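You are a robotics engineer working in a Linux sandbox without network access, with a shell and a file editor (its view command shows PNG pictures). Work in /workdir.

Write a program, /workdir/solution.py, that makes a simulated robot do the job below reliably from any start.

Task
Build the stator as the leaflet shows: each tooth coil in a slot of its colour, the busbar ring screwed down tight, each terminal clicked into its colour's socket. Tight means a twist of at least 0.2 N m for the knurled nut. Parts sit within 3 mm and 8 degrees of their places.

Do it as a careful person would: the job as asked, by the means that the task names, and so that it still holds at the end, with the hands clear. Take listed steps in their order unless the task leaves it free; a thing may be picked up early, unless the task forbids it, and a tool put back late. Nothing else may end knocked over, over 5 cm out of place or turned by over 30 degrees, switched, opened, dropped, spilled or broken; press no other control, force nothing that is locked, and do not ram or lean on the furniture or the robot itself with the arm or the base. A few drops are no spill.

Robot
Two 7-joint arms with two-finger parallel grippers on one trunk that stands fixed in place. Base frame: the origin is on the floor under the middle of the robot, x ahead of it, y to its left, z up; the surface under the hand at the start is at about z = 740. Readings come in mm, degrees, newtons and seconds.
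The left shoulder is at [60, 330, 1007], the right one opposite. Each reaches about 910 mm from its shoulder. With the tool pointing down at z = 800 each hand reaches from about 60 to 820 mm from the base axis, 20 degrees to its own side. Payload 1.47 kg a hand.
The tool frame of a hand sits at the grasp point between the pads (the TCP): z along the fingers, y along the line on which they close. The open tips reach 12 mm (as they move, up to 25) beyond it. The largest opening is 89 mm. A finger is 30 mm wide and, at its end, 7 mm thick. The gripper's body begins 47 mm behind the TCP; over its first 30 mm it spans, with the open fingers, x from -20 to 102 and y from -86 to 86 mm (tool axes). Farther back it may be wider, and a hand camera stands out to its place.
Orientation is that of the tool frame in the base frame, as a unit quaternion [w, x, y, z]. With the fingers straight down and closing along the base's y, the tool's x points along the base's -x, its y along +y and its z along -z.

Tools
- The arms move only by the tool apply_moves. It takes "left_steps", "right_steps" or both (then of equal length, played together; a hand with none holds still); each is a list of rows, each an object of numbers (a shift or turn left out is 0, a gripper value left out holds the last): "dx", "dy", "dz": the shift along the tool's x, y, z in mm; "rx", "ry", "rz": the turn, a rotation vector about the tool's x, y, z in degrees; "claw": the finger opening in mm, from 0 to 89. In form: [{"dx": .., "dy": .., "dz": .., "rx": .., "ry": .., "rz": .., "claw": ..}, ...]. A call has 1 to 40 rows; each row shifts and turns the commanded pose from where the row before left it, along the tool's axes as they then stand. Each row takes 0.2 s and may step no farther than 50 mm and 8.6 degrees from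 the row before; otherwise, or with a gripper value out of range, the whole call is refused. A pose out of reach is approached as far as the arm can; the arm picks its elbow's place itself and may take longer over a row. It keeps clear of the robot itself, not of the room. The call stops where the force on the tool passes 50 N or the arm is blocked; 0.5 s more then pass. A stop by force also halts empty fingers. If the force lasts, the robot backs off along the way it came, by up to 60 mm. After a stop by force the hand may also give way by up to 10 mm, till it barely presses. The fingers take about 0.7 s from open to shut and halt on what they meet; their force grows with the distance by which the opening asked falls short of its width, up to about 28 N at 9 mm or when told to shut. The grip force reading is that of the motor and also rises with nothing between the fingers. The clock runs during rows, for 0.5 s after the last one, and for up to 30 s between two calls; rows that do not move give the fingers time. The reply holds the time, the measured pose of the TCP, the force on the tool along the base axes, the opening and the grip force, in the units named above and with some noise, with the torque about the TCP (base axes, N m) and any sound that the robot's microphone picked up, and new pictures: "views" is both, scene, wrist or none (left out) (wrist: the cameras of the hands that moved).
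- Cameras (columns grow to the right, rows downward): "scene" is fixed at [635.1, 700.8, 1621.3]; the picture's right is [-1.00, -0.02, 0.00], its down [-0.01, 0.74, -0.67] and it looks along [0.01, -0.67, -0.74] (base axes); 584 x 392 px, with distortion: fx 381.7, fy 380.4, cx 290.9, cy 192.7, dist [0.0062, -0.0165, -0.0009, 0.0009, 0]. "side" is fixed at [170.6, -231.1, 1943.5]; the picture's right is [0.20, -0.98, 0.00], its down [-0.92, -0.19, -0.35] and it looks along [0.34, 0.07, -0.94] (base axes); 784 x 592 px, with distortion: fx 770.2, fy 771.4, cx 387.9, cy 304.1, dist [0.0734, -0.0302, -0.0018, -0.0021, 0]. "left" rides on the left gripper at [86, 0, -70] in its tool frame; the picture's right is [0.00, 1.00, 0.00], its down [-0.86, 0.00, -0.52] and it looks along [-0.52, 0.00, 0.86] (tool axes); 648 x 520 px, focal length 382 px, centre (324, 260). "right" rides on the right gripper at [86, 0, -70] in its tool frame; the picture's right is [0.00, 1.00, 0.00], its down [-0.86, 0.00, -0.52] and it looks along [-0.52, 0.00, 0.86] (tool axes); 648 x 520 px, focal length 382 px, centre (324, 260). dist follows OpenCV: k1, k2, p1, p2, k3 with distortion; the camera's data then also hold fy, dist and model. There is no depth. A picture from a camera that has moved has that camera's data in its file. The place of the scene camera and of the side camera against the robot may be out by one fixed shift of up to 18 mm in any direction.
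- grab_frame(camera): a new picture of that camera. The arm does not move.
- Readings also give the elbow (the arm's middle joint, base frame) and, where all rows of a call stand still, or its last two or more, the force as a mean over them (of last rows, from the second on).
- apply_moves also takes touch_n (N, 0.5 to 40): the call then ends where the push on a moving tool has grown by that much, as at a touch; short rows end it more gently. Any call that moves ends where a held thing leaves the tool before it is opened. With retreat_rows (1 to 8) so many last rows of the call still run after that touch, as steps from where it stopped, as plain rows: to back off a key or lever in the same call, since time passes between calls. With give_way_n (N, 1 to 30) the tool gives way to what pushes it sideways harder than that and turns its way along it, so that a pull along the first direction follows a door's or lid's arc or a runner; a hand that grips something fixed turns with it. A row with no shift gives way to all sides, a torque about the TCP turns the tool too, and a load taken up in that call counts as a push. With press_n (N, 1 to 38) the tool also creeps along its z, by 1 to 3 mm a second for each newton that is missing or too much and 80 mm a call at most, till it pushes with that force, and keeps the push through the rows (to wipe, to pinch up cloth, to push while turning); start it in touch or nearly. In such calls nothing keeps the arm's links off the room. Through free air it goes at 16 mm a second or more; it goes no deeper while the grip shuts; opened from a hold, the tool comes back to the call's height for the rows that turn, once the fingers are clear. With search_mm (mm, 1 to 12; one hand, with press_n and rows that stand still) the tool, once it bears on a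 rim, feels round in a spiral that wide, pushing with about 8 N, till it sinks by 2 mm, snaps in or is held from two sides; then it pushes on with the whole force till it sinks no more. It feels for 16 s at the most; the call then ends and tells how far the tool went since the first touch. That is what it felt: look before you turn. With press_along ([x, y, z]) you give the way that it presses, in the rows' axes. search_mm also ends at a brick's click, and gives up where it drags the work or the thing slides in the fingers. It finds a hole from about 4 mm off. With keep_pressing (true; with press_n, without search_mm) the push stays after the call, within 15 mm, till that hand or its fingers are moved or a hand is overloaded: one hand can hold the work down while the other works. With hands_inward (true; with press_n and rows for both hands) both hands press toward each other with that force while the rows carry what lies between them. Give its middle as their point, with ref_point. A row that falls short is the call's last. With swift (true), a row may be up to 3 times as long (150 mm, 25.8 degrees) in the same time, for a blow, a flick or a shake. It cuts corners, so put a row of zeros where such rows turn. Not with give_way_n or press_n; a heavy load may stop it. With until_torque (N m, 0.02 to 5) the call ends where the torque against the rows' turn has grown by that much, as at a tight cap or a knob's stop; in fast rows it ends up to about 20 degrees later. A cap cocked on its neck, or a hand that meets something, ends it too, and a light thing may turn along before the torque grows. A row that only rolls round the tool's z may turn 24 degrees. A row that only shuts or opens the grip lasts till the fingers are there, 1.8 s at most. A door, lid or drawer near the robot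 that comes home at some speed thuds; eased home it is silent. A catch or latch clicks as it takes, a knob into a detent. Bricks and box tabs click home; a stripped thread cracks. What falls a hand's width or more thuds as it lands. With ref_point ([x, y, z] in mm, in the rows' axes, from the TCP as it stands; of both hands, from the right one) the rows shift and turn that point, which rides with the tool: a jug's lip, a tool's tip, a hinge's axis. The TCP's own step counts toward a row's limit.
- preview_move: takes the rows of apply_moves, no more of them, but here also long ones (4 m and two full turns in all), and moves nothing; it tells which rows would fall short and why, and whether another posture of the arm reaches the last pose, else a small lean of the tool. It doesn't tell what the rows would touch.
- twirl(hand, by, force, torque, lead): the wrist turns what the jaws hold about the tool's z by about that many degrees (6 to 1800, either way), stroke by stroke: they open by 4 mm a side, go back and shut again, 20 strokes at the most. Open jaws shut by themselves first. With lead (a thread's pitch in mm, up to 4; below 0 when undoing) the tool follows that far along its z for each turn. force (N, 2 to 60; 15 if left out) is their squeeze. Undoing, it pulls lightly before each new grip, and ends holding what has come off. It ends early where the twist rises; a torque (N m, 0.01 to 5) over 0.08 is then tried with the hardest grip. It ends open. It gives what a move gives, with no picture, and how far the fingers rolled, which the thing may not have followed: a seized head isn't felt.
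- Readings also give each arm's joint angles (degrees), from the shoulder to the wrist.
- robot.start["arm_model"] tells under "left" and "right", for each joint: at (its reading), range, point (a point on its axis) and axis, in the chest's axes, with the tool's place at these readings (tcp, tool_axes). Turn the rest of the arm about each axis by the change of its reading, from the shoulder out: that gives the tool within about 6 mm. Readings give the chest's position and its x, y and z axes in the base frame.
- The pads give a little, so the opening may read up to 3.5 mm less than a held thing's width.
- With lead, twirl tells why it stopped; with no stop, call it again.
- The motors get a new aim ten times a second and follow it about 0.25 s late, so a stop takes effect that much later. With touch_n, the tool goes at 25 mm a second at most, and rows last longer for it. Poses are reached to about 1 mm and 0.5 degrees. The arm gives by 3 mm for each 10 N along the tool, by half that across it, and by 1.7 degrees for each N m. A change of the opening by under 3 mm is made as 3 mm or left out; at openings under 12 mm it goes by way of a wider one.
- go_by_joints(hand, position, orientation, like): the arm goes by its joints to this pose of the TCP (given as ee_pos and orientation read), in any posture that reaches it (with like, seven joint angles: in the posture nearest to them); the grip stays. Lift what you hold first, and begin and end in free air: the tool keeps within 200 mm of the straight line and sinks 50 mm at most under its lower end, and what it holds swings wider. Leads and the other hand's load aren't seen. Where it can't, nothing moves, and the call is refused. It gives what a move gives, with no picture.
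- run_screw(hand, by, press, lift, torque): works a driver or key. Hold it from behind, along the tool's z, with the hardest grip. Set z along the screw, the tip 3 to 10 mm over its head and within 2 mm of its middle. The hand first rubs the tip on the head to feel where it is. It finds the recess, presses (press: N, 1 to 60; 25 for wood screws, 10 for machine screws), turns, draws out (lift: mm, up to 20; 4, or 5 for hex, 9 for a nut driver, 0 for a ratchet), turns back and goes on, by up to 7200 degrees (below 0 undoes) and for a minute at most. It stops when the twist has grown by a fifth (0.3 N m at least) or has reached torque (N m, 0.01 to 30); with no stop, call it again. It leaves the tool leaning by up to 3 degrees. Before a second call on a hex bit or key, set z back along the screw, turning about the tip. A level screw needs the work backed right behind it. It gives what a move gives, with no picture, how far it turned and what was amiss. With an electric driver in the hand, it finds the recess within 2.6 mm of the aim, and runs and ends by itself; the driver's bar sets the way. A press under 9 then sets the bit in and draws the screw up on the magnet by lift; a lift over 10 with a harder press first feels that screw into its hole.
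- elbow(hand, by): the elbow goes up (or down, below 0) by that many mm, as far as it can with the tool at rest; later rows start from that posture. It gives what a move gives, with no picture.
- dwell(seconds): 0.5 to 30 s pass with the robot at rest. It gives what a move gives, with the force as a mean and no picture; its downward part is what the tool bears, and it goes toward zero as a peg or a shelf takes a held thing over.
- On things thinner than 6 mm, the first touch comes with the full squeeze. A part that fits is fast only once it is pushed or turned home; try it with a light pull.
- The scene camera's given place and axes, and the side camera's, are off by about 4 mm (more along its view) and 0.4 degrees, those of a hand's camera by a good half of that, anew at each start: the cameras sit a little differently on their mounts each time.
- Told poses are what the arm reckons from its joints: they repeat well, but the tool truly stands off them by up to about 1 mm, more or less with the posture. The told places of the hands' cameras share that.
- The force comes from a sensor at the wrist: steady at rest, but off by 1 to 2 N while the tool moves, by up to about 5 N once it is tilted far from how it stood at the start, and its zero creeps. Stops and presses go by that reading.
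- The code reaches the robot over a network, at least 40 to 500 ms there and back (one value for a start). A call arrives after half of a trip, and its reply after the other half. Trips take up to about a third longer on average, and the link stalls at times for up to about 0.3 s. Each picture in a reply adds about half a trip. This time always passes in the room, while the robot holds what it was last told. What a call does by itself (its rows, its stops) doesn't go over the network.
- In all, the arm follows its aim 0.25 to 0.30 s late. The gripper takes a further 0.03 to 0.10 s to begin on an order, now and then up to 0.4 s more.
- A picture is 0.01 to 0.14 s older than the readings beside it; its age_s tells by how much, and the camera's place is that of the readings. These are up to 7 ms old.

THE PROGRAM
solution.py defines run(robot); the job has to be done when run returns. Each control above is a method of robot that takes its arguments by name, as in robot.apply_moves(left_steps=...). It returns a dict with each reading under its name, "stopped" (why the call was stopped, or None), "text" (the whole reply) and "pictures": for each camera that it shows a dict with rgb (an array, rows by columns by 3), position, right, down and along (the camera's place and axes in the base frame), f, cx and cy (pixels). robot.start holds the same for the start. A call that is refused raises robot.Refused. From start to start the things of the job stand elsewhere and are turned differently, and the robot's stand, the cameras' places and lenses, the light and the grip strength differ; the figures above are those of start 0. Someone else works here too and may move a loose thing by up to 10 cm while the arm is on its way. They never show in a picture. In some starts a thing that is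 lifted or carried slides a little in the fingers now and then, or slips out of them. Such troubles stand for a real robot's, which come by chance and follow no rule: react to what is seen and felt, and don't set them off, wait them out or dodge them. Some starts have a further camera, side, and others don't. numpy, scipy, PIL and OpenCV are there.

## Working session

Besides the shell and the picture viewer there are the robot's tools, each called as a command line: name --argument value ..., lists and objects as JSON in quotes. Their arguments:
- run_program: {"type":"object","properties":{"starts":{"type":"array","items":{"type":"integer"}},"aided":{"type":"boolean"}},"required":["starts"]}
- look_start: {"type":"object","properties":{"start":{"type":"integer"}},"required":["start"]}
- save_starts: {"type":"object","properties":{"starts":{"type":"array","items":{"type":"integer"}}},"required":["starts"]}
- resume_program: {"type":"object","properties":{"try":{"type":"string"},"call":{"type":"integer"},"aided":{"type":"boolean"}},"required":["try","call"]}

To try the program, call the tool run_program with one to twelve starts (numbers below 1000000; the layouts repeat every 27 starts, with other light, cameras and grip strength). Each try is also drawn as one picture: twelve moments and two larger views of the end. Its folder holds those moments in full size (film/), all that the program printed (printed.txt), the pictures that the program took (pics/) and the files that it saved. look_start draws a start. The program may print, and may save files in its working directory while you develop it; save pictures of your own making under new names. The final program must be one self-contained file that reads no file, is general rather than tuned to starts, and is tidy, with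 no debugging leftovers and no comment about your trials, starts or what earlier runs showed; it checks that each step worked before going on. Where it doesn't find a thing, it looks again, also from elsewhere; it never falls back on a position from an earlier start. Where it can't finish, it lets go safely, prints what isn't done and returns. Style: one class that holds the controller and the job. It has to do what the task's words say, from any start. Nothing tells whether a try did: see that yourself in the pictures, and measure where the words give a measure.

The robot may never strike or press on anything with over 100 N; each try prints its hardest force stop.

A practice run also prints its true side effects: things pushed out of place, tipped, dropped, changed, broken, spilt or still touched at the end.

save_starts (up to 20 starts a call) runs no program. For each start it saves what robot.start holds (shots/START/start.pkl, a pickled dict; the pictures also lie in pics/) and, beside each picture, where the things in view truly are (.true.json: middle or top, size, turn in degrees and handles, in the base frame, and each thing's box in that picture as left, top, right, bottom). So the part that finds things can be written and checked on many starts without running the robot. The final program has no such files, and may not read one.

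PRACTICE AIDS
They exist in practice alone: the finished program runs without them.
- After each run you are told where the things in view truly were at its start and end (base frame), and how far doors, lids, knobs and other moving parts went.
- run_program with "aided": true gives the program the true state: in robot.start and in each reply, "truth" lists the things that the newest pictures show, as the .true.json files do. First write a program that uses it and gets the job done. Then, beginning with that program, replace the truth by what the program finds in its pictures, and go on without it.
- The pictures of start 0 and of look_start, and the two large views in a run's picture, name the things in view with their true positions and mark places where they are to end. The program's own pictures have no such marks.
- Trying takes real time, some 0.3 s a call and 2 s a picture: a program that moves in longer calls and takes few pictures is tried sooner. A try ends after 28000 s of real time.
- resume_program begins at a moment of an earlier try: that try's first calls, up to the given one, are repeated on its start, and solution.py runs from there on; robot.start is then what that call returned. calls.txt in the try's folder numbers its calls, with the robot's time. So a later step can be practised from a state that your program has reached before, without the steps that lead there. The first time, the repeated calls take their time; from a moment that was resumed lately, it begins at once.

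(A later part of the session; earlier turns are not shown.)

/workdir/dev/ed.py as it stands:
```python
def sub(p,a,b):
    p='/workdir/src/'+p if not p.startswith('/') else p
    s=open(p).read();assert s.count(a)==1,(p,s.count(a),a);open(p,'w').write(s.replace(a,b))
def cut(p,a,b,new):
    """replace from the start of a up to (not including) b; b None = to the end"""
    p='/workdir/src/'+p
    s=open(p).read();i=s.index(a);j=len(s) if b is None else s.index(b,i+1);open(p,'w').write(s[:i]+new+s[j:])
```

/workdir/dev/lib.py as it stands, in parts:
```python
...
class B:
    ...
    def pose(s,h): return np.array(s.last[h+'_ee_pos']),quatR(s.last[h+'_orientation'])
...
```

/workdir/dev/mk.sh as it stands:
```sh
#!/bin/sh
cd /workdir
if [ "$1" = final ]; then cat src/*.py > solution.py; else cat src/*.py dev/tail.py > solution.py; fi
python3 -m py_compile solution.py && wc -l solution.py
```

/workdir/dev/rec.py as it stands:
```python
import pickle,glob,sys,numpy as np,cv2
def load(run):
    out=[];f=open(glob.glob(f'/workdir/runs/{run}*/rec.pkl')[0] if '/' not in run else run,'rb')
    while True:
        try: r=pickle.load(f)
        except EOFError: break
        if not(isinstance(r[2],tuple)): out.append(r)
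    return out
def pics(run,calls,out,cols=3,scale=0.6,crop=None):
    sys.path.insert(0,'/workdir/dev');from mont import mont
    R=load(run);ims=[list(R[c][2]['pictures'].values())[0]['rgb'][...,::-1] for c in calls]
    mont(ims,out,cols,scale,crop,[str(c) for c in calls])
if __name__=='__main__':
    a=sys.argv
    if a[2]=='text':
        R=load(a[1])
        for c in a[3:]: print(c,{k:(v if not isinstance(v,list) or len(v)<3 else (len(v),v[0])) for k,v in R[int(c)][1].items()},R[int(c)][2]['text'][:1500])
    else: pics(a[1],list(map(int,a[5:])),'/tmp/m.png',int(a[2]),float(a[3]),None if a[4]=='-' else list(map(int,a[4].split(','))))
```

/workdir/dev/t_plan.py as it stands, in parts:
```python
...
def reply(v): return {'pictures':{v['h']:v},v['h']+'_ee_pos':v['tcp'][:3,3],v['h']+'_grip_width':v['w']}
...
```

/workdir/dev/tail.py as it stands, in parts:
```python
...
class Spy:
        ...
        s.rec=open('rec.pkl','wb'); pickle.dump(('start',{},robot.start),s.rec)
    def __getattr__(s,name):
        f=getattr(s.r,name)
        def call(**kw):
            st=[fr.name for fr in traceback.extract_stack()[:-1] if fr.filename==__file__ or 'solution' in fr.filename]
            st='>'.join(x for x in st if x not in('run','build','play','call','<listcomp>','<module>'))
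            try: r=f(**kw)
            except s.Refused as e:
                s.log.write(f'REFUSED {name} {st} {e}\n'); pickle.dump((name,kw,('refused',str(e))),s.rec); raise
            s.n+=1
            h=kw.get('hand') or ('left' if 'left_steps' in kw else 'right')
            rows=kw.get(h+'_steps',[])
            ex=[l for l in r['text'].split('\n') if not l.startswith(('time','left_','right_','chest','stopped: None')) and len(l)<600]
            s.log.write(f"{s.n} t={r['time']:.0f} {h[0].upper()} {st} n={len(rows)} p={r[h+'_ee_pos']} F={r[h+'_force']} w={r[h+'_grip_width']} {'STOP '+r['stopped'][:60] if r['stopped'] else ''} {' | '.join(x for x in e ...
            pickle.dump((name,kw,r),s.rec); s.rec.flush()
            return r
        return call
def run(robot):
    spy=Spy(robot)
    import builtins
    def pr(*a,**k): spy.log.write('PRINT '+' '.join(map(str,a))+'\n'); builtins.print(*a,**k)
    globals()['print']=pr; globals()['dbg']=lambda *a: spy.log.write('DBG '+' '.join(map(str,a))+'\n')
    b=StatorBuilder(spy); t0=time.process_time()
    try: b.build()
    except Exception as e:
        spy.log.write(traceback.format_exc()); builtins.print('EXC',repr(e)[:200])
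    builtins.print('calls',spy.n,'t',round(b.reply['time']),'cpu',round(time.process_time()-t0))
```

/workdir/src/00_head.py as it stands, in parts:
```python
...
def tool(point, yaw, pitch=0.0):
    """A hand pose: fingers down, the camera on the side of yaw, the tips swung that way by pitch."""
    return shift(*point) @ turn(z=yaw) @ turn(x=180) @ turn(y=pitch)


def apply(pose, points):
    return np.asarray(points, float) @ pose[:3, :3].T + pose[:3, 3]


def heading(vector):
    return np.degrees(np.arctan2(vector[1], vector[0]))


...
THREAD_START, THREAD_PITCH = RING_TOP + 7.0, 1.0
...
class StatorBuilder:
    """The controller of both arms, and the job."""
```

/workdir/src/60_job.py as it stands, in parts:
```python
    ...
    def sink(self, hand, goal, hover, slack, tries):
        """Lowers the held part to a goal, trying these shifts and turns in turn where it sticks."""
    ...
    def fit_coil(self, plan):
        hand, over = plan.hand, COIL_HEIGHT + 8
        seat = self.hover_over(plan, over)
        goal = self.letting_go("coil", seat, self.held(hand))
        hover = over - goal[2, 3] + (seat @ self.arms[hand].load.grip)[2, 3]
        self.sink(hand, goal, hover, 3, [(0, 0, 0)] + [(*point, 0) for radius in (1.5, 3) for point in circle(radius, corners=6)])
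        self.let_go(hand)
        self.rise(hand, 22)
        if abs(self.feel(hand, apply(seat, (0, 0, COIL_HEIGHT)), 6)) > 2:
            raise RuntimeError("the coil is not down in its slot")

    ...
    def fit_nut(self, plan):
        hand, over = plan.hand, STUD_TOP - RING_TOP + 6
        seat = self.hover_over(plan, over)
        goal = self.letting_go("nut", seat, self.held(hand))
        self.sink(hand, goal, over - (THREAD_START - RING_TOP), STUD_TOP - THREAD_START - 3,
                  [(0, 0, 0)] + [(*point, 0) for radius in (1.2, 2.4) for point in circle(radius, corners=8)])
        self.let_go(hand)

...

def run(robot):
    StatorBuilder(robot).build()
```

View /workdir/runs/012_start0/film.png

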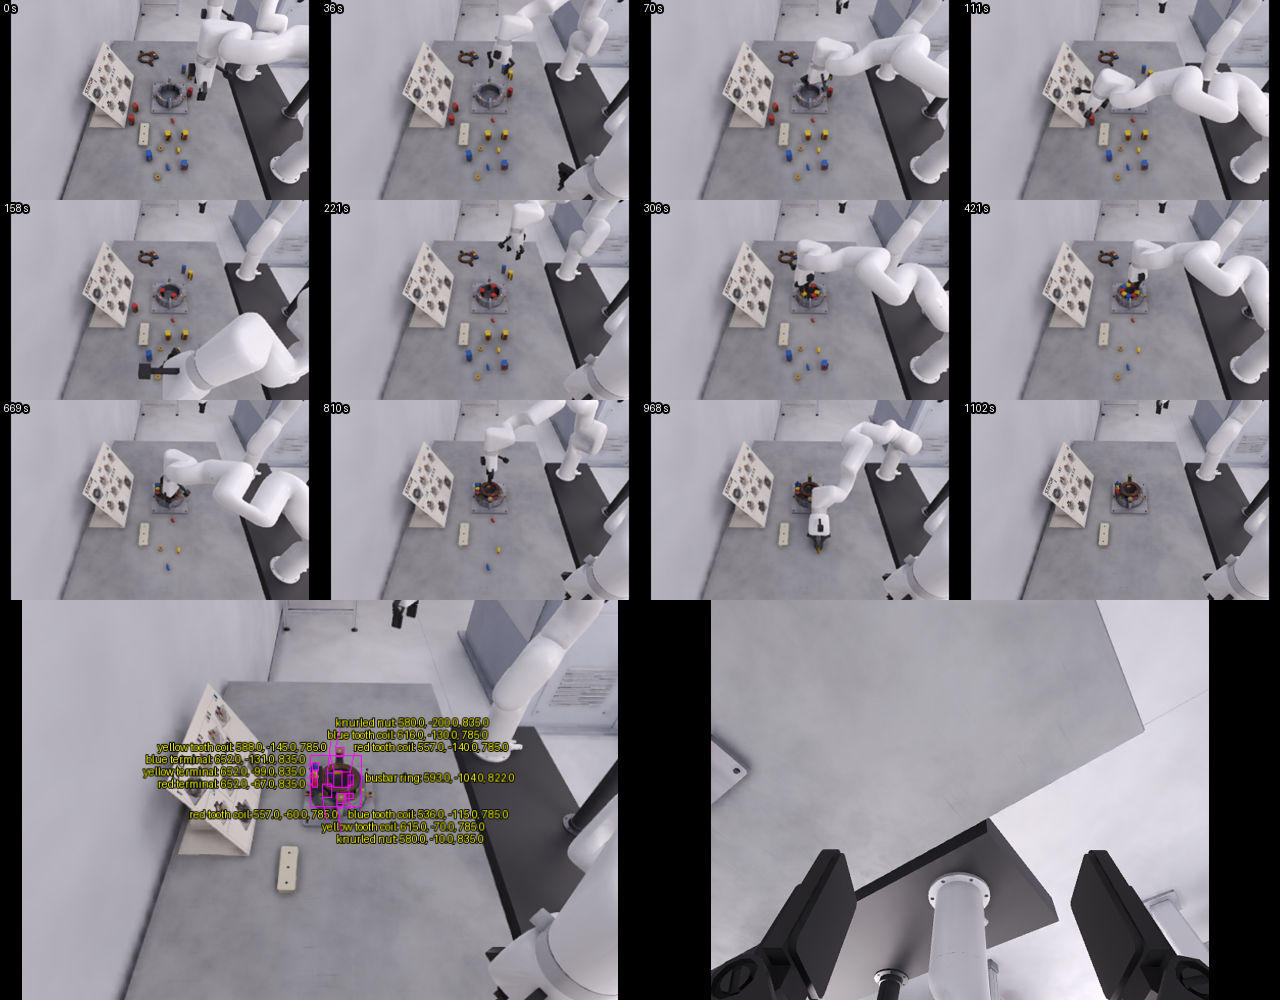

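```bash
cd /workdir && sed -n '218,252p;300,345p' runs/012_start0/log.txt | cut -c1-130 | sed 's/fill>//'; python3 dev/rec.py 012_start0 3 0.6 - 274 228 330 373 423 514
```

```text
217 t=349 R pick>travel>swing n=0 p=[482.3, -344.1, 941.6] F=[0.0, 0.0, 0.0] w=0.0  
218 t=351 R pick>line n=3 p=[482.2, -343.0, 865.4] F=[0.2, 0.1, -0.4] w=88.8  
219 t=352 R pick>snap n=1 p=[482.1, -343.1, 865.4] F=[0.3, 0.2, -0.3] w=88.8  
220 t=353 R pick>line n=1 p=[482.1, -342.0, 865.5] F=[-0.1, 0.2, -0.1] w=37.1  
221 t=353 R pick>line n=1 p=[482.6, -342.1, 838.6] F=[0.5, 0.1, -0.2] w=37.1  
222 t=355 R pick>lower>line n=6 p=[481.8, -342.1, 815.8] F=[0.2, 0.0, -0.2] w=37.1  
223 t=356 R pick>set_claw n=1 p=[481.6, -342.1, 815.8] F=[-0.5, 0.3, -0.2] w=24.8  
224 t=358 R pick>rise>line n=2 p=[482.3, -342.1, 826.0] F=[0.3, -0.2, -2.4] w=24.8  
225 t=359 R pick>rise_clear>rise>line n=4 p=[482.0, -342.2, 940.8] F=[0.3, 0.2, -2.5] w=24.3  
226 t=361 R fit_coil>hover_over>travel>swing n=0 p=[613.6, -128.0, 941.3] F=[-0.1, -0.2, -2.8] w=24.3  
227 t=362 R fit_coil>hover_over>line n=2 p=[613.3, -128.0, 899.3] F=[0.1, 0.0, -1.9] w=24.3  
228 t=363 R fit_coil>hover_over>snap n=1 p=[613.3, -128.0, 899.7] F=[0.4, 0.1, -2.2] w=24.3  
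229 t=364 R fit_coil>sink>line n=1 p=[613.3, -128.1, 899.7] F=[0.3, 0.1, -2.2] w=24.3  
230 t=368 R fit_coil>sink>lower>line n=19 p=[613.7, -128.4, 850.4] F=[-0.3, -0.8, -2.2] w=24.3 STOP stopped in row 19 (right 
231 t=369 R fit_coil>sink>rise>line n=1 p=[613.4, -128.1, 852.7] F=[-0.8, -2.1, -2.6] w=24.3  
232 t=370 R fit_coil>sink>line n=1 p=[614.3, -128.3, 853.2] F=[-3.5, -1.5, -1.6] w=24.3  
233 t=371 R fit_coil>sink>lower>line n=4 p=[613.9, -128.3, 850.4] F=[-1.9, -0.9, -2.7] w=24.3 STOP stopped in row 3 (right ha
234 t=372 R fit_coil>sink>rise>line n=1 p=[614.0, -128.2, 852.5] F=[-2.4, -1.5, -3.6] w=24.3  
235 t=372 R fit_coil>sink>line n=1 p=[614.0, -128.0, 852.6] F=[-2.8, -2.5, -3.6] w=24.3  
236 t=374 R fit_coil>sink>lower>line n=4 p=[614.1, -128.3, 853.8] F=[-2.4, -1.9, -1.0] w=24.3 STOP stopped in row 3 (right ha
237 t=375 R fit_coil>sink>rise>line n=1 p=[614.2, -128.2, 855.1] F=[-3.1, -2.4, -1.9] w=24.3  
238 t=375 R fit_coil>sink>line n=1 p=[613.7, -127.9, 855.5] F=[-0.1, -3.1, -2.8] w=24.3  
239 t=377 R fit_coil>sink>lower>line n=5 p=[613.2, -127.7, 851.4] F=[-1.2, -2.3, -1.2] w=24.3 STOP stopped in row 4 (right ha
240 t=378 R fit_coil>sink>rise>line n=1 p=[613.4, -127.6, 853.8] F=[-0.6, -2.8, -2.6] w=24.3  
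241 t=378 R fit_coil>sink>line n=1 p=[612.9, -127.8, 854.2] F=[1.1, -1.2, -2.8] w=24.3  
242 t=380 R fit_coil>sink>lower>line n=4 p=[612.8, -127.8, 846.8] F=[1.6, -0.7, -2.7] w=24.3 STOP stopped in row 4 (right han
243 t=381 R fit_coil>sink>rise>line n=1 p=[612.7, -127.9, 850.4] F=[0.7, -0.4, -2.3] w=24.3  
244 t=382 R fit_coil>sink>line n=1 p=[613.0, -128.8, 850.8] F=[0.8, 0.8, -2.1] w=24.3  
245 t=383 R fit_coil>sink>lower>line n=3 p=[613.1, -129.1, 844.1] F=[0.9, 0.8, -2.2] w=24.3  
246 t=384 R fit_coil>let_go>set_claw n=1 p=[613.2, -129.1, 844.3] F=[0.1, 0.0, -0.2] w=33.3  
247 t=385 R fit_coil>rise>line n=1 p=[612.9, -129.1, 865.5] F=[0.1, -0.2, -0.5] w=33.3  
248 t=386 R fit_coil>feel>line n=1 p=[613.5, -127.9, 857.7] F=[-0.1, 0.0, 0.0] w=0.0  
249 t=389 R fit_coil>feel>lower>line n=11 p=[613.4, -127.7, 840.8] F=[0.1, -0.2, -0.1] w=0.0 STOP stopped in row 11 (right ha
250 t=390 R pick>work_with>park>travel>rise_clear>rise>line n=2 p=[613.7, -128.2, 889.7] F=[0.2, 0.1, -1.0] w=0.0  
251 t=392 R pick>work_with>park>travel>swing n=0 p=[379.7, -560.7, 1088.0] F=[0.4, 0.2, -0.5] w=0.0  
298 t=470 R pick>line n=1 p=[760.0, -501.3, 816.7] F=[0.3, -0.1, -0.4] w=64.0  
299 t=472 R pick>line n=1 p=[760.6, -500.9, 787.9] F=[0.2, -0.3, -0.3] w=64.0  
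300 t=474 R pick>lower>line n=6 p=[760.2, -501.0, 766.6] F=[0.2, -0.1, -0.5] w=64.0  
301 t=476 R pick>set_claw n=1 p=[760.1, -501.1, 766.6] F=[-0.2, -0.1, 0.7] w=51.2  
302 t=477 R pick>rise>line n=2 p=[760.1, -501.3, 776.8] F=[0.5, -0.3, -2.2] w=51.2  
303 t=478 R pick>rise_clear>rise>line n=4 p=[759.2, -500.4, 892.4] F=[-0.2, -0.1, -3.1] w=51.2  
304 t=480 R fit_ring>hover_over>travel>swing n=0 p=[759.4, -445.7, 923.6] F=[0.2, 0.1, -2.9] w=51.2  
305 t=481 R fit_ring>hover_over>travel>swing n=0 p=[755.6, -391.9, 920.8] F=[0.3, -0.2, -2.8] w=51.2  
306 t=482 R fit_ring>hover_over>travel>swing n=0 p=[747.2, -338.6, 935.2] F=[0.3, -0.1, -2.2] w=51.2  
307 t=484 R fit_ring>hover_over>travel>swing n=0 p=[733.6, -286.8, 917.0] F=[0.4, -0.4, -2.4] w=51.2  
308 t=486 R fit_ring>hover_over>travel>swing n=0 p=[640.5, -103.3, 903.0] F=[-0.1, -0.2, -2.9] w=51.2  
309 t=487 R fit_ring>hover_over>line n=1 p=[641.2, -104.0, 878.7] F=[0.2, 0.0, -2.4] w=51.2  
310 t=487 R fit_ring>hover_over>snap n=1 p=[640.8, -103.9, 879.0] F=[0.0, 0.0, -2.3] w=51.2  
311 t=488 R fit_ring>sink>line n=1 p=[640.7, -103.9, 879.0] F=[0.0, 0.0, -2.3] w=51.2  
312 t=491 R fit_ring>sink>lower>line n=12 p=[641.1, -103.4, 842.9] F=[0.2, 0.1, -2.3] w=51.2  
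313 t=492 R fit_ring>let_go>set_claw n=1 p=[641.1, -103.4, 843.6] F=[0.1, -0.3, -0.2] w=63.7  
314 t=493 R fit_ring>rise>line n=1 p=[640.7, -103.8, 868.3] F=[0.3, -0.3, -0.4] w=63.7  
315 t=495 R fit_ring>feel>line n=1 p=[628.1, -92.4, 871.3] F=[0.2, 0.1, -0.4] w=0.0  
316 t=498 R fit_ring>feel>lower>line n=11 p=[629.2, -92.6, 856.0] F=[0.1, -0.1, 0.5] w=0.0 STOP stopped in row 11 (right hand
317 t=499 R pick>work_with>park>travel>rise_clear>rise>line n=2 p=[628.5, -92.6, 891.5] F=[0.0, 0.1, -0.7] w=0.0  
318 t=501 R pick>work_with>park>travel>swing n=0 p=[380.0, -560.7, 1087.4] F=[0.2, 0.4, -0.4] w=0.0  
319 t=503 L pick>travel>swing n=0 p=[638.2, 379.8, 891.6] F=[-0.2, 0.5, -0.6] w=88.8  
320 t=504 L pick>line n=3 p=[637.9, 379.4, 817.3] F=[-0.1, 0.6, 0.1] w=88.8  
321 t=505 L pick>snap n=1 p=[637.3, 379.4, 816.7] F=[0.1, 0.8, 0.0] w=88.8  
322 t=507 L pick>line n=1 p=[636.1, 378.4, 816.9] F=[0.0, 0.7, -0.3] w=38.7  
323 t=508 L pick>line n=1 p=[635.8, 378.4, 789.8] F=[-0.1, 0.7, -0.4] w=38.7  
324 t=509 L pick>lower>line n=6 p=[636.2, 379.2, 766.3] F=[-0.1, 0.6, -0.4] w=38.7  
325 t=511 L pick>set_claw n=1 p=[636.0, 379.1, 766.0] F=[-0.2, 0.5, -0.4] w=25.6  
326 t=512 L pick>rise>line n=2 p=[635.9, 379.0, 776.4] F=[-0.1, 0.5, -0.9] w=25.6  
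327 t=513 L pick>rise_clear>rise>line n=4 p=[635.9, 379.0, 893.0] F=[0.2, 0.9, -0.6] w=25.6  
328 t=516 L fit_nut>hover_over>travel>swing n=0 p=[580.2, -9.3, 892.0] F=[0.0, 0.8, -0.7] w=25.6  
329 t=517 L fit_nut>hover_over>line n=1 p=[580.8, -9.4, 876.2] F=[0.0, 0.9, -0.7] w=25.6  
330 t=518 L fit_nut>hover_over>snap n=1 p=[580.5, -9.3, 876.2] F=[0.1, 0.8, -0.5] w=25.6  
331 t=519 L fit_nut>sink>line n=1 p=[579.8, -9.6, 876.0] F=[0.0, 0.6, -0.7] w=25.6  
332 t=521 L fit_nut>sink>lower>line n=5 p=[579.4, -9.7, 867.8] F=[-0.2, 0.7, -0.6] w=25.6 STOP stopped in row 4 (left hand): 
333 t=522 L fit_nut>sink>rise>line n=1 p=[580.2, -9.7, 872.3] F=[-0.1, 0.8, -0.7] w=25.6  
334 t=522 L fit_nut>sink>line n=1 p=[581.3, -9.7, 872.0] F=[-0.1, 0.7, -0.6] w=25.6  
335 t=523 L fit_nut>sink>lower>line n=4 p=[581.4, -9.9, 870.4] F=[0.2, 0.6, 0.0] w=25.6 STOP stopped in row 3 (left hand): th
336 t=524 L fit_nut>sink>rise>line n=1 p=[581.2, -9.8, 873.3] F=[0.0, 0.6, -0.8] w=25.6  
337 t=525 L fit_nut>sink>line n=1 p=[581.2, -8.6, 872.9] F=[-0.2, 0.7, -0.8] w=25.6  
338 t=526 L fit_nut>sink>lower>line n=5 p=[580.7, -9.0, 869.7] F=[-0.7, 0.7, -0.2] w=25.6 STOP stopped in row 4 (left hand): 
339 t=527 L fit_nut>sink>rise>line n=1 p=[580.8, -8.8, 872.6] F=[-0.2, 0.8, -1.1] w=25.6  
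340 t=528 L fit_nut>sink>line n=1 p=[580.0, -8.8, 872.6] F=[-0.1, 0.7, -0.9] w=25.6  
341 t=530 L fit_nut>sink>lower>line n=4 p=[579.7, -9.3, 867.8] F=[-0.4, 0.6, -0.8] w=25.6 STOP stopped in row 4 (left hand): 
342 t=530 L fit_nut>sink>rise>line n=1 p=[580.1, -8.8, 871.5] F=[-0.2, 0.8, -0.4] w=25.6  
343 t=531 L fit_nut>sink>line n=1 p=[578.8, -8.9, 871.3] F=[0.0, 0.7, -0.7] w=25.6  Traceback (most recent call last):
  File "/workdir/dev/rec.py", line 18, in <module>
    else: pics(a[1],list(map(int,a[5:])),'/tmp/m.png',int(a[2]),float(a[3]),None if a[4]=='-' else list(map(int,a[4].split(','))))
          ~~~~^^^^^^^^^^^^^^^^^^^^^^^^^^^^^^^^^^^^^^^^^^^^^^^^^^^^^^^^^^^^^^^^^^^^^^^^^^^^^^^^^^^^^^^^^^^^^^^^^^^^^^^^^^^^^^^^^^^^
  File "/workdir/dev/rec.py", line 11, in pics
    R=load(run);ims=[list(R[c][2]['pictures'].values())[0]['rgb'][...,::-1] for c in calls]
                     ~~~~~~~~~~~~~~~~~~~~~~~~~~~~~~~~~~^^^
IndexError: list index out of range
```

View /tmp/m.png

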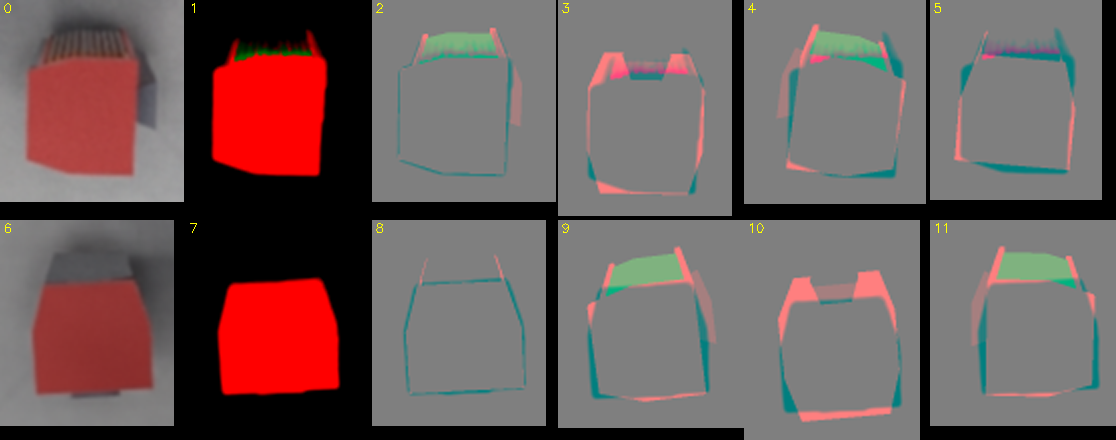

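```bash
cd /workdir && grep "hover_over>snap" runs/012_start0/log.txt | cut -d' ' -f1 | tr '\n' ' '; python3 - <<'EOF'
import sys;sys.path.insert(0,'/workdir/dev')
from rec import *
R=load('012_start0')
print()
for i in (274,297,228,330):
    print(i,[(t['name'],t['centre'],t['yaw'],t['tilt']) for t in R[i][2]['truth'] if np.linalg.norm(np.array(t['centre'])-R[i][2][list(R[i][2]['pictures'])[0]+'_ee_pos'])<90] if R[i][2].get('pictures') else None)
print([ (i,len(r[2].get('truth',[]))) for i,r in enumerate(R)][220:235])
EOF
python3 dev/rec.py 012_start0 3 0.6 - 274 228 310 330 $(grep "fit_terminal>hover_over>snap" runs/012_start0/log.txt | cut -d' ' -f1 | tail -2)
```

```text
58 79 128 148 167 189 208 228 263 310 330 373 422 445 514 
274 []
297 [('busbar ring', [801.0, -478.0, 746.0], 118.0, 0)]
228 [('blue tooth coil', [616.0, -129.0, 853.0], -40.0, 0)]
330 [('knurled nut', [581.0, -10.0, 857.0], -55.0, 0)]
[(220, 15), (221, 15), (222, 15), (223, 15), (224, 15), (225, 15), (226, 16), (227, 16), (228, 16), (229, 16), (230, 16), (231, 16), (232, 16), (233, 16), (234, 16)]
```

View /tmp/m.png

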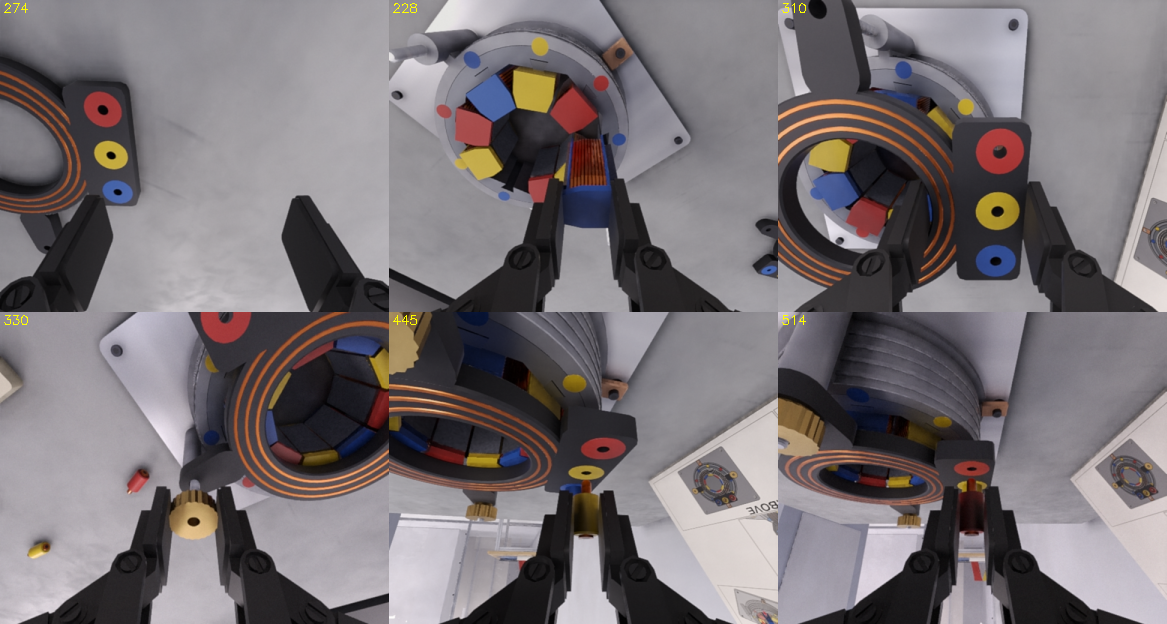

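```bash
cd /workdir && python3 - <<'EOF'
import sys;sys.path.insert(0,'dev')
from ed import *
sub('60_job.py','self.sink(hand, goal, hover, 3, [(0, 0, 0)]','self.sink(hand, goal, hover, 20, [(0, 0, 0)]')
sub('60_job.py','STUD_TOP - THREAD_START - 3,','STUD_TOP - THREAD_START - 1.7,')
sub('/workdir/dev/tail.py','''    b=StatorBuilder(spy);''','''    b=Dev(spy);spy.b=b;''')
sub('/workdir/dev/tail.py','''def run(robot):
''','''class Dev(StatorBuilder):
    def true_off(s,part):
        T=[t for t in s.reply.get('truth',[]) if part.kind in t['name'] and (part.colour or '') in t['name'] and 'holder' not in t['name']]
        if not T: return None
        c=apply(part.pose,{'coil':(2.9,0,31),'ring':(5,13.4,6),'nut':(0,0,7),'terminal':(0,0,16.75)}[part.kind])
        t=min(T,key=lambda t:np.linalg.norm(c-t['centre']))
        return (t['centre']-c).round(1).tolist(),'yaw',None if part.kind in('nut','terminal') else round((t['yaw']-heading(part.pose[:3,0])+180)%360-180,1),'tilt',t['tilt']
    def last_look(s,hand,view,*a):
        L=s.arms[hand].load
        P=lambda: Record(kind=L.kind,colour=L.colour,pose=view.tool@np.linalg.inv(L.grip))
        dbg('INHAND',L.kind,L.colour,s.true_off(P()))
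        s.robot.state(s,hand,a)
        r=super().last_look(hand,view,*a)
        dbg('AFTER',L.kind,L.colour,s.true_off(P()))
        return r
def run(robot):
''')
sub('/workdir/dev/tail.py','''    def __getattr__(s,name):
''','''    def state(s,b,hand,a):
        with open('state.pkl','ab') as f: pickle.dump(dict(n=s.n,hand=hand,a=a,d={k:v for k,v in b.__dict__.items() if k not in('robot','reply')}),f)
    def __getattr__(s,name):
''')
EOF
dev/mk.sh
```

```text
1243 solution.py
```

run_program --starts '[1,3,12,13,5,6]' --aided true

```text
start 1: the program ran to its end; ended at 616 s after 391 calls; force stops 0; side effects: none; picture: runs/013_start1/film.png
truly, at the start (base frame, mm): red tooth coil middle [723.0, -69.0, 771.0], turned -118.0 degrees; yellow tooth coil middle [431.0, -272.0, 771.0], turned 28.0 degrees; blue tooth coil middle [736.0, 371.0, 771.0], turned -153.0 degrees; red tooth coil middle [730.0, -155.0, 771.0], turned 24.0 degrees; yellow tooth coil middle [562.0, 337.0, 771.0], turned -7.0 degrees; blue tooth coil middle [615.0, 271.0, 771.0], turned -83.0 degrees; red tooth coil middle [747.0, 17.0, 771.0], turned -159.0 degrees; yellow tooth coil middle [567.0, 79.0, 771.0], turned -97.0 degrees; blue tooth coil middle [666.0, -278.0, 771.0], turned -65.0 degrees; busbar ring middle [721.0, -458.0, 746.0], turned -88.0 degrees; knurled nut middle [451.0, 89.0, 747.0], turned -138.0 degrees; knurled nut middle [481.0, 180.0, 747.0], turned -14.0 degrees; red terminal middle [591.0, 438.0, 747.0], turned -38.0 degrees; yellow terminal middle [634.0, 90.0, 747.0], turned -119.0 degrees; blue terminal middle [802.0, 197.0, 747.0], turned -137.0 degrees
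truly, at the end (base frame, mm): red tooth coil middle [557.0, -140.0, 785.0], turned -119.0 degrees; yellow tooth coil middle [536.0, -84.0, 785.0], turned 161.0 degrees; blue tooth coil middle [588.0, -54.0, 785.0], turned 80.0 degrees; red tooth coil middle [557.0, -60.0, 785.0], turned 120.0 degrees; yellow tooth coil middle [616.0, -70.0, 785.0], turned 41.0 degrees; blue tooth coil middle [537.0, -116.0, 785.0], turned -160.0 degrees; red tooth coil middle [626.0, -100.0, 785.0], turned 0.0 degrees; yellow tooth coil middle [588.0, -145.0, 785.0], turned -80.0 degrees; blue tooth coil middle [615.0, -129.0, 785.0], turned -40.0 degrees; busbar ring middle [721.0, -458.0, 746.0], turned -88.0 degrees; knurled nut middle [451.0, 89.0, 747.0], turned -138.0 degrees; knurled nut middle [481.0, 180.0, 747.0], turned -14.0 degrees; red terminal middle [591.0, 438.0, 747.0], turned -38.0 degrees; yellow terminal middle [634.0, 90.0, 747.0], turned -119.0 degrees; blue terminal middle [802.0, 197.0, 747.0], turned -137.0 degrees; leaflet middle [912.0, -99.0, 873.0], turned -90.0 degrees
Trouble: the ring does not lie as it was last seen
Trouble: the ring does not lie as it was last seen
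Trouble: the ring does not lie as it was last seen
Trouble: the ring does not lie as it was last seen
Trouble: the ring does not lie as it was last seen
Trouble: the ring does not lie as it was last seen
EXC RuntimeError('no part')
calls 391 t 616 cpu 22

start 3: the program ran to its end; ended at 1203 s after 536 calls; force stops 0; side effects: none; picture: runs/013_start3/film.png
truly, at the start (base frame, mm): red tooth coil middle [530.0, -42.0, 771.0], turned -77.0 degrees; yellow tooth coil middle [772.0, 41.0, 771.0], turned 157.0 degrees; blue tooth coil middle [345.0, 170.0, 771.0], turned -19.0 degrees; red tooth coil middle [397.0, -35.0, 771.0], turned 90.0 degrees; yellow tooth coil middle [775.0, 503.0, 771.0], turned -86.0 degrees; blue tooth coil middle [737.0, 245.0, 771.0], turned -7.0 degrees; red tooth coil middle [705.0, 136.0, 771.0], turned 46.0 degrees; yellow tooth coil middle [530.0, 543.0, 771.0], turned 139.0 degrees; blue tooth coil middle [704.0, -1.0, 771.0], turned 123.0 degrees; busbar ring middle [615.0, -289.0, 746.0], turned 133.0 degrees; knurled nut middle [652.0, 301.0, 747.0], turned 58.0 degrees; knurled nut middle [438.0, 385.0, 747.0], turned -153.0 degrees; red terminal middle [774.0, 334.0, 747.0], turned -174.0 degrees; yellow terminal middle [684.0, 485.0, 747.0], turned 23.0 degrees; blue terminal middle [515.0, 242.0, 747.0], turned 6.0 degrees
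truly, at the end (base frame, mm): red tooth coil middle [557.0, 60.0, 785.0], turned -121.0 degrees; yellow tooth coil middle [537.0, 116.0, 785.0], turned 160.0 degrees; blue tooth coil middle [588.0, 146.0, 785.0], turned 78.0 degrees; red tooth coil middle [627.0, 100.0, 785.0], turned 0.0 degrees; yellow tooth coil middle [588.0, 55.0, 785.0], turned -81.0 degrees; blue tooth coil middle [537.0, 85.0, 785.0], turned -159.0 degrees; red tooth coil middle [557.0, 140.0, 785.0], turned 120.0 degrees; yellow tooth coil middle [615.0, 130.0, 785.0], turned 39.0 degrees; blue tooth coil middle [616.0, 71.0, 785.0], turned -41.0 degrees; busbar ring middle [593.0, 96.0, 822.0], turned -90.0 degrees; knurled nut middle [580.0, 190.0, 835.0], turned 13.0 degrees; knurled nut middle [580.0, 0.0, 835.0], turned 170.0 degrees; red terminal middle [652.0, 133.0, 835.0], turned 76.0 degrees; yellow terminal middle [652.0, 101.0, 835.0], turned 168.0 degrees; blue terminal middle [652.0, 69.0, 835.0], turned -107.0 degrees
Trouble: the coil slipped out of the fingers
Trouble: the nut does not lie as it was last seen
calls 534 t 1203 cpu 16

start 12: the program ran to its end; ended at 1054 s after 490 calls; force stops 0; side effects: st red is still touched; picture: runs/013_start12/film.png
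truly, at the start (base frame, mm): red tooth coil middle [554.0, 211.0, 771.0], turned 90.0 degrees; yellow tooth coil middle [483.0, -173.0, 771.0], turned -177.0 degrees; blue tooth coil middle [561.0, 281.0, 771.0], turned 138.0 degrees; red tooth coil middle [490.0, -264.0, 771.0], turned -55.0 degrees; yellow tooth coil middle [683.0, 504.0, 771.0], turned -68.0 degrees; blue tooth coil middle [714.0, 200.0, 771.0], turned -44.0 degrees; red tooth coil middle [602.0, 383.0, 771.0], turned -146.0 degrees; yellow tooth coil middle [513.0, 502.0, 771.0], turned -42.0 degrees; blue tooth coil middle [490.0, -116.0, 771.0], turned 135.0 degrees; busbar ring middle [691.0, -127.0, 746.0], turned 85.0 degrees; knurled nut middle [377.0, 157.0, 747.0], turned -103.0 degrees; knurled nut middle [786.0, 162.0, 747.0], turned 143.0 degrees; red terminal middle [634.0, 205.0, 747.0], turned -117.0 degrees; yellow terminal middle [749.0, 103.0, 747.0], turned -142.0 degrees; blue terminal middle [691.0, 426.0, 747.0], turned -144.0 degrees; terminal holder middle [715.0, 310.0, 747.0], turned -90.0 degrees
truly, at the end (base frame, mm): red tooth coil middle [557.0, 90.0, 785.0], turned 121.0 degrees; yellow tooth coil middle [537.0, 66.0, 785.0], turned 160.0 degrees; blue tooth coil middle [588.0, 96.0, 785.0], turned 79.0 degrees; red tooth coil middle [627.0, 50.0, 785.0], turned 0.0 degrees; yellow tooth coil middle [588.0, 4.0, 785.0], turned -80.0 degrees; blue tooth coil middle [615.0, 20.0, 785.0], turned -39.0 degrees; red tooth coil middle [557.0, 10.0, 785.0], turned -121.0 degrees; yellow tooth coil middle [615.0, 80.0, 785.0], turned 41.0 degrees; blue tooth coil middle [537.0, 34.0, 785.0], turned -160.0 degrees; busbar ring middle [594.0, 45.0, 822.0], turned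 -90.0 degrees; knurled nut middle [580.0, -50.0, 835.0], turned -159.0 degrees; knurled nut middle [580.0, 140.0, 835.0], turned -105.0 degrees; red terminal middle [653.0, 74.0, 848.0], turned 94.0 degrees; yellow terminal middle [653.0, 50.0, 835.0], turned 88.0 degrees; blue terminal middle [653.0, 18.0, 837.0], turned 99.0 degrees; terminal holder middle [715.0, 310.0, 747.0], turned -90.0 degrees
Trouble: the terminal does not go into its place
EXC RuntimeError('the terminal does not go into its place')
calls 490 t 1054 cpu 12

start 13: the program ran to its end; ended at 633 s after 399 calls; force stops 0; side effects: none; picture: runs/013_start13/film.png
truly, at the start (base frame, mm): red tooth coil middle [460.0, -59.0, 771.0], turned -121.0 degrees; yellow tooth coil middle [683.0, -194.0, 771.0], turned 144.0 degrees; blue tooth coil middle [666.0, 321.0, 771.0], turned 1.0 degrees; red tooth coil middle [816.0, -88.0, 771.0], turned -73.0 degrees; yellow tooth coil middle [423.0, 300.0, 771.0], turned 152.0 degrees; blue tooth coil middle [498.0, 242.0, 771.0], turned -161.0 degrees; red tooth coil middle [604.0, 354.0, 771.0], turned -63.0 degrees; yellow tooth coil middle [669.0, 247.0, 771.0], turned 21.0 degrees; blue tooth coil middle [654.0, -257.0, 771.0], turned -152.0 degrees; busbar ring middle [772.0, -428.0, 746.0], turned -47.0 degrees; knurled nut middle [731.0, 323.0, 747.0], turned 34.0 degrees; knurled nut middle [854.0, 245.0, 747.0], turned 175.0 degrees; red terminal middle [476.0, 399.0, 747.0], turned -55.0 degrees; yellow terminal middle [876.0, 313.0, 747.0], turned 122.0 degrees; blue terminal middle [643.0, 439.0, 747.0], turned -2.0 degrees
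truly, at the end (base frame, mm): red tooth coil middle [607.0, -10.0, 785.0], turned 121.0 degrees; yellow tooth coil middle [587.0, -34.0, 785.0], turned 160.0 degrees; blue tooth coil middle [638.0, -5.0, 785.0], turned 81.0 degrees; red tooth coil middle [676.0, -50.0, 785.0], turned 0.0 degrees; yellow tooth coil middle [665.0, -20.0, 785.0], turned 40.0 degrees; blue tooth coil middle [587.0, -65.0, 785.0], turned -159.0 degrees; red tooth coil middle [607.0, -90.0, 785.0], turned -120.0 degrees; yellow tooth coil middle [638.0, -96.0, 785.0], turned -80.0 degrees; blue tooth coil middle [665.0, -79.0, 785.0], turned -40.0 degrees; busbar ring middle [772.0, -428.0, 746.0], turned -47.0 degrees; knurled nut middle [731.0, 323.0, 747.0], turned 34.0 degrees; knurled nut middle [854.0, 245.0, 747.0], turned 175.0 degrees; red terminal middle [476.0, 399.0, 747.0], turned -55.0 degrees; yellow terminal middle [876.0, 313.0, 747.0], turned 122.0 degrees; blue terminal middle [643.0, 439.0, 747.0], turned -2.0 degrees; leaflet middle [964.0, -50.0, 873.0], turned -90.0 degrees
Trouble: the coil slipped out of the fingers
Trouble: the ring does not lie as it was last seen
Trouble: the ring does not lie as it was last seen
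Trouble: the ring does not lie as it was last seen
Trouble: the ring does not lie as it was last seen
Trouble: the ring does not lie as it was last seen
Trouble: the ring does not lie as it was last seen
EXC RuntimeError('no part')
calls 399 t 633 cpu 19

start 5: the program ran to its end; ended at 1279 s after 496 calls; force stops 0; side effects: none; picture: runs/013_start5/film.png
truly, at the start (base frame, mm): red tooth coil middle [441.0, 247.0, 771.0], turned -46.0 degrees; yellow tooth coil middle [559.0, -358.0, 771.0], turned -88.0 degrees; blue tooth coil middle [768.0, 284.0, 771.0], turned 16.0 degrees; red tooth coil middle [742.0, -36.0, 771.0], turned 144.0 degrees; yellow tooth coil middle [727.0, 37.0, 771.0], turned -108.0 degrees; blue tooth coil middle [510.0, 265.0, 771.0], turned 164.0 degrees; red tooth coil middle [604.0, -244.0, 771.0], turned 151.0 degrees; yellow tooth coil middle [408.0, 72.0, 771.0], turned 93.0 degrees; blue tooth coil middle [740.0, -154.0, 771.0], turned 77.0 degrees; busbar ring middle [699.0, -441.0, 746.0], turned 93.0 degrees; knurled nut middle [579.0, 369.0, 747.0], turned -119.0 degrees; knurled nut middle [847.0, 338.0, 747.0], turned 63.0 degrees; red terminal middle [638.0, 338.0, 747.0], turned 85.0 degrees; yellow terminal middle [740.0, -98.0, 747.0], turned 39.0 degrees; blue terminal middle [671.0, 260.0, 747.0], turned -111.0 degrees
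truly, at the end (base frame, mm): red tooth coil middle [557.0, -140.0, 785.0], turned -120.0 degrees; yellow tooth coil middle [588.0, -145.0, 785.0], turned -80.0 degrees; blue tooth coil middle [616.0, -129.0, 785.0], turned -40.0 degrees; red tooth coil middle [626.0, -100.0, 785.0], turned 0.0 degrees; yellow tooth coil middle [615.0, -70.0, 785.0], turned 40.0 degrees; blue tooth coil middle [588.0, -54.0, 785.0], turned 79.0 degrees; red tooth coil middle [557.0, -59.0, 785.0], turned 120.0 degrees; yellow tooth coil middle [537.0, -84.0, 785.0], turned 159.0 degrees; blue tooth coil middle [537.0, -116.0, 785.0], turned -160.0 degrees; busbar ring middle [594.0, -105.0, 822.0], turned -90.0 degrees; knurled nut middle [580.0, -10.0, 835.0], turned -173.0 degrees; knurled nut middle [580.0, -200.0, 835.0], turned -65.0 degrees; red terminal middle [653.0, -68.0, 835.0], turned 89.0 degrees; yellow terminal middle [653.0, -100.0, 835.0], turned 78.0 degrees; blue terminal middle [653.0, -132.0, 835.0], turned -102.0 degrees
Trouble: the ring does not lie as it was last seen
Trouble: the nut does not lie as it was last seen
calls 495 t 1278 cpu 16

start 6: the program ran to its end; ended at 465 s after 239 calls; force stops 0; side effects: none; picture: runs/013_start6/film.png
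truly, at the start (base frame, mm): red tooth coil middle [614.0, 221.0, 771.0], turned 114.0 degrees; yellow tooth coil middle [723.0, -211.0, 771.0], turned -99.0 degrees; blue tooth coil middle [393.0, 31.0, 771.0], turned 41.0 degrees; red tooth coil middle [488.0, -292.0, 771.0], turned -154.0 degrees; yellow tooth coil middle [773.0, -108.0, 771.0], turned 77.0 degrees; blue tooth coil middle [831.0, 207.0, 771.0], turned -108.0 degrees; red tooth coil middle [607.0, 348.0, 771.0], turned 165.0 degrees; yellow tooth coil middle [515.0, 129.0, 771.0], turned -126.0 degrees; blue tooth coil middle [487.0, -388.0, 771.0], turned -147.0 degrees; busbar ring middle [722.0, -461.0, 746.0], turned -55.0 degrees; knurled nut middle [401.0, 86.0, 747.0], turned -39.0 degrees; knurled nut middle [719.0, 385.0, 747.0], turned 101.0 degrees; red terminal middle [597.0, 116.0, 747.0], turned -67.0 degrees; yellow terminal middle [716.0, 33.0, 747.0], turned -153.0 degrees; blue terminal middle [663.0, 360.0, 747.0], turned 59.0 degrees; terminal holder middle [715.0, 160.0, 747.0], turned -90.0 degrees
truly, at the end (base frame, mm): red tooth coil middle [557.0, -60.0, 785.0], turned 120.0 degrees; yellow tooth coil middle [723.0, -211.0, 771.0], turned -99.0 degrees; blue tooth coil middle [393.0, 31.0, 771.0], turned 41.0 degrees; red tooth coil middle [557.0, -140.0, 785.0], turned -120.0 degrees; yellow tooth coil middle [773.0, -108.0, 771.0], turned 77.0 degrees; blue tooth coil middle [831.0, 207.0, 771.0], turned -108.0 degrees; red tooth coil middle [572.0, 212.0, 753.0], turned -130.0 degrees; yellow tooth coil middle [515.0, 129.0, 771.0], turned -126.0 degrees; blue tooth coil middle [487.0, -388.0, 771.0], turned -147.0 degrees; busbar ring middle [722.0, -461.0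, 746.0], turned -55.0 degrees; knurled nut middle [401.0, 86.0, 747.0], turned -39.0 degrees; knurled nut middle [719.0, 385.0, 747.0], turned 101.0 degrees; red terminal middle [597.0, 116.0, 747.0], turned -67.0 degrees; yellow terminal middle [716.0, 33.0, 747.0], turned -153.0 degrees; blue terminal middle [663.0, 360.0, 747.0], turned 59.0 degrees; leaflet middle [918.0, -60.0, 873.0], turned -91.0 degrees
Trouble: the coil slipped out of the fingers
Trouble: the chosen grip does not reach the coil
Trouble: the chosen grip does not reach the coil
Trouble: the chosen grip does not reach the coil
Trouble: the chosen grip does not reach the coil
Trouble: the chosen grip does not reach the coil
EXC RuntimeError('no part')
calls 239 t 465 cpu 20
```

```bash
cd /workdir; for s in 1 3 12 13 5 6; do echo == $s; grep "DBG INHAND" runs/013_start$s/log.txt | sed "s/DBG INHAND //; s/'//g" | tr '\n' ';' | sed 's/tilt, //g; s/yaw, //g; s/ //g'; echo; grep -B3 "slipped" runs/013_start$s/log.txt | cut -c1-150; done
```

```text
== 1
coilred([-0.2,0.4,0.2],np.float64(-0.3),0);coilred([0.4,-0.7,-0.2],np.float64(-0.2),0);coilred([-0.4,0.1,-0.1],np.float64(-0.1),0);coilyellow([-0.9,0.2,-0.1],np.float64(-0.4),0);coilyellow([-0.4,-0.2,-0.3],np.float64(0.0),0);coilyellow([-0.2,-0.5,0.3],np.float64(-0.1),0);coilblue([-0.1,-1.2,-0.6],np.float64(-0.3),0);coilblue([0.4,-0.2,-0.4],np.float64(-0.2),0);coilblue([-0.3,-0.3,-0.8],np.float64(-0.1),0);
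== 3
coilred([-0.4,-0.4,0.2],np.float64(0.3),0);coilred([-0.8,-0.2,-5.2],np.float64(0.4),0);coilred([0.5,0.1,-0.0],np.float64(0.3),0);coilyellow([-0.5,-0.1,0.4],np.float64(0.0),0);coilyellow([0.3,-1.3,-0.7],np.float64(-0.1),0);coilyellow([-0.6,-0.3,-0.2],np.float64(0.3),0);coilblue([0.2,0.1,-0.2],np.float64(0.4),0);coilblue([0.0,0.4,0.1],np.float64(-0.1),0);coilblue([1.0,0.4,-3.2],np.float64(0.4),1);ringNone([-0.0,-0.7,-0.2],np.float64(0.1),0);nutNone([1.7,-0.1,-0.2],None,1);nutNone([1.0,-1.2,-0.9],None,1);terminalblue([-0.1,-0.0,-0.5],None,0);terminalyellow([1.1,-0.6,1.0],None,1);terminalred([-0.7,0.2,-0.3],None,2);
128 t=205 L fill>pick>set_claw n=1 p=[770.8, 505.5, 818.3] F=[0.1, -0.2, 0.3] w=24.8  
129 t=206 L fill>pick>rise>line n=2 p=[770.8, 505.7, 827.8] F=[0.5, -0.5, -2.4] w=24.8  
130 t=207 L fill>pick>rise_clear>rise>line n=4 p=[770.6, 505.4, 924.3] F=[-0.1, -0.5, -0.2] w=0.0 STOP stopped in row 4 (left hand): the held thing le
PRINT Trouble: the coil slipped out of the fingers
== 12
coilred([-0.9,0.3,-0.5],np.float64(-0.0),0);coilred([-0.1,0.3,-0.6],np.float64(0.0),0);coilred([0.5,-0.8,-0.6],np.float64(-0.3),0);coilyellow([-0.2,-0.1,-0.6],np.float64(-0.0),0);coilyellow([-0.5,-1.1,-0.2],np.float64(-0.5),0);coilyellow([-0.2,0.9,-0.6],np.float64(0.2),0);coilblue([0.2,0.7,-0.5],np.float64(-0.1),0);coilblue([0.3,-0.5,-0.8],np.float64(-0.1),0);coilblue([0.7,-0.5,-1.1],np.float64(-0.0),0);ringNone([-1.0,-0.5,-0.4],np.float64(-0.1),0);nutNone([1.3,0.0,-0.4],None,0);nutNone([1.2,0.2,-1.2],None,1);terminalblue([0.7,0.3,-0.5],None,2);terminalyellow([0.3,0.8,-0.3],None,1);terminalred([0.5,-7.1,-0.8],None,25);
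== 13
coilred([-1.7,-0.1,0.5],np.float64(0.0),0);coilred([-0.8,-0.5,0.4],np.float64(-0.1),1);coilred([-1.3,-0.4,0.6],np.float64(0.2),0);coilyellow([-1.6,-0.4,-2.4],np.float64(0.3),1);coilyellow([-1.5,0.8,0.6],np.float64(0.3),0);coilyellow([0.9,-0.9,-2.7],np.float64(0.0),0);coilblue([-0.3,-0.8,-0.3],np.float64(0.2),0);coilblue([-1.3,-1.2,-0.3],np.float64(0.1),1);coilblue([-0.1,-0.9,-0.0],np.float64(0.2),0);
223 t=350 L fill>pick>set_claw n=1 p=[662.4, 321.6, 815.2] F=[0.5, -0.3, -0.3] w=24.8  
224 t=350 L fill>pick>rise>line n=2 p=[661.8, 321.8, 825.1] F=[0.4, -0.7, -2.4] w=24.8  
225 t=352 L fill>pick>rise_clear>rise>line n=4 p=[662.4, 321.6, 942.4] F=[0.3, -0.3, -0.5] w=0.0 STOP stopped in row 4 (left hand): the held thing lef
PRINT Trouble: the coil slipped out of the fingers
== 5
coilred([-0.8,-0.1,-1.3],np.float64(0.0),0);coilred([0.0,-0.6,-1.3],np.float64(-0.3),1);coilred([0.7,0.7,-1.3],np.float64(0.8),1);coilyellow([-1.0,0.4,-0.7],np.float64(0.1),0);coilyellow([0.1,-1.6,-0.6],np.float64(0.7),0);coilyellow([-0.8,1.6,-0.5],np.float64(-0.2),0);coilblue([-0.5,-0.4,-0.1],np.float64(-0.1),0);coilblue([-0.4,-0.3,-0.4],np.float64(-0.2),0);coilblue([-0.3,-0.3,-0.1],np.float64(-0.3),0);ringNone([-1.4,-0.2,-1.6],np.float64(0.1),0);nutNone([1.2,-0.5,-1.3],None,0);nutNone([0.3,-0.3,-1.1],None,0);terminalblue([0.0,0.4,1.2],None,2);terminalyellow([0.4,0.3,0.6],None,0);terminalred([0.3,0.5,-0.2],None,1);
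== 6
coilred([-0.1,0.2,0.7],np.float64(0.1),0);coilred([-0.7,0.9,-0.3],np.float64(0.7),0);
105 t=195 L fill>pick>rise>line n=2 p=[609.0, 342.0, 828.0] F=[-0.5, 0.2, -1.9] w=24.5  
106 t=196 L fill>pick>rise_clear>rise>line n=4 p=[608.3, 341.9, 943.0] F=[-0.3, 0.4, -1.9] w=24.5  
107 t=199 L fill>fit_coil>hover_over>travel>swing n=0 p=[663.6, 152.4, 959.3] F=[-0.3, -0.9, 0.0] w=0.0 STOP stopped (left hand): the held thing left 
PRINT Trouble: the coil slipped out of the fingers
```

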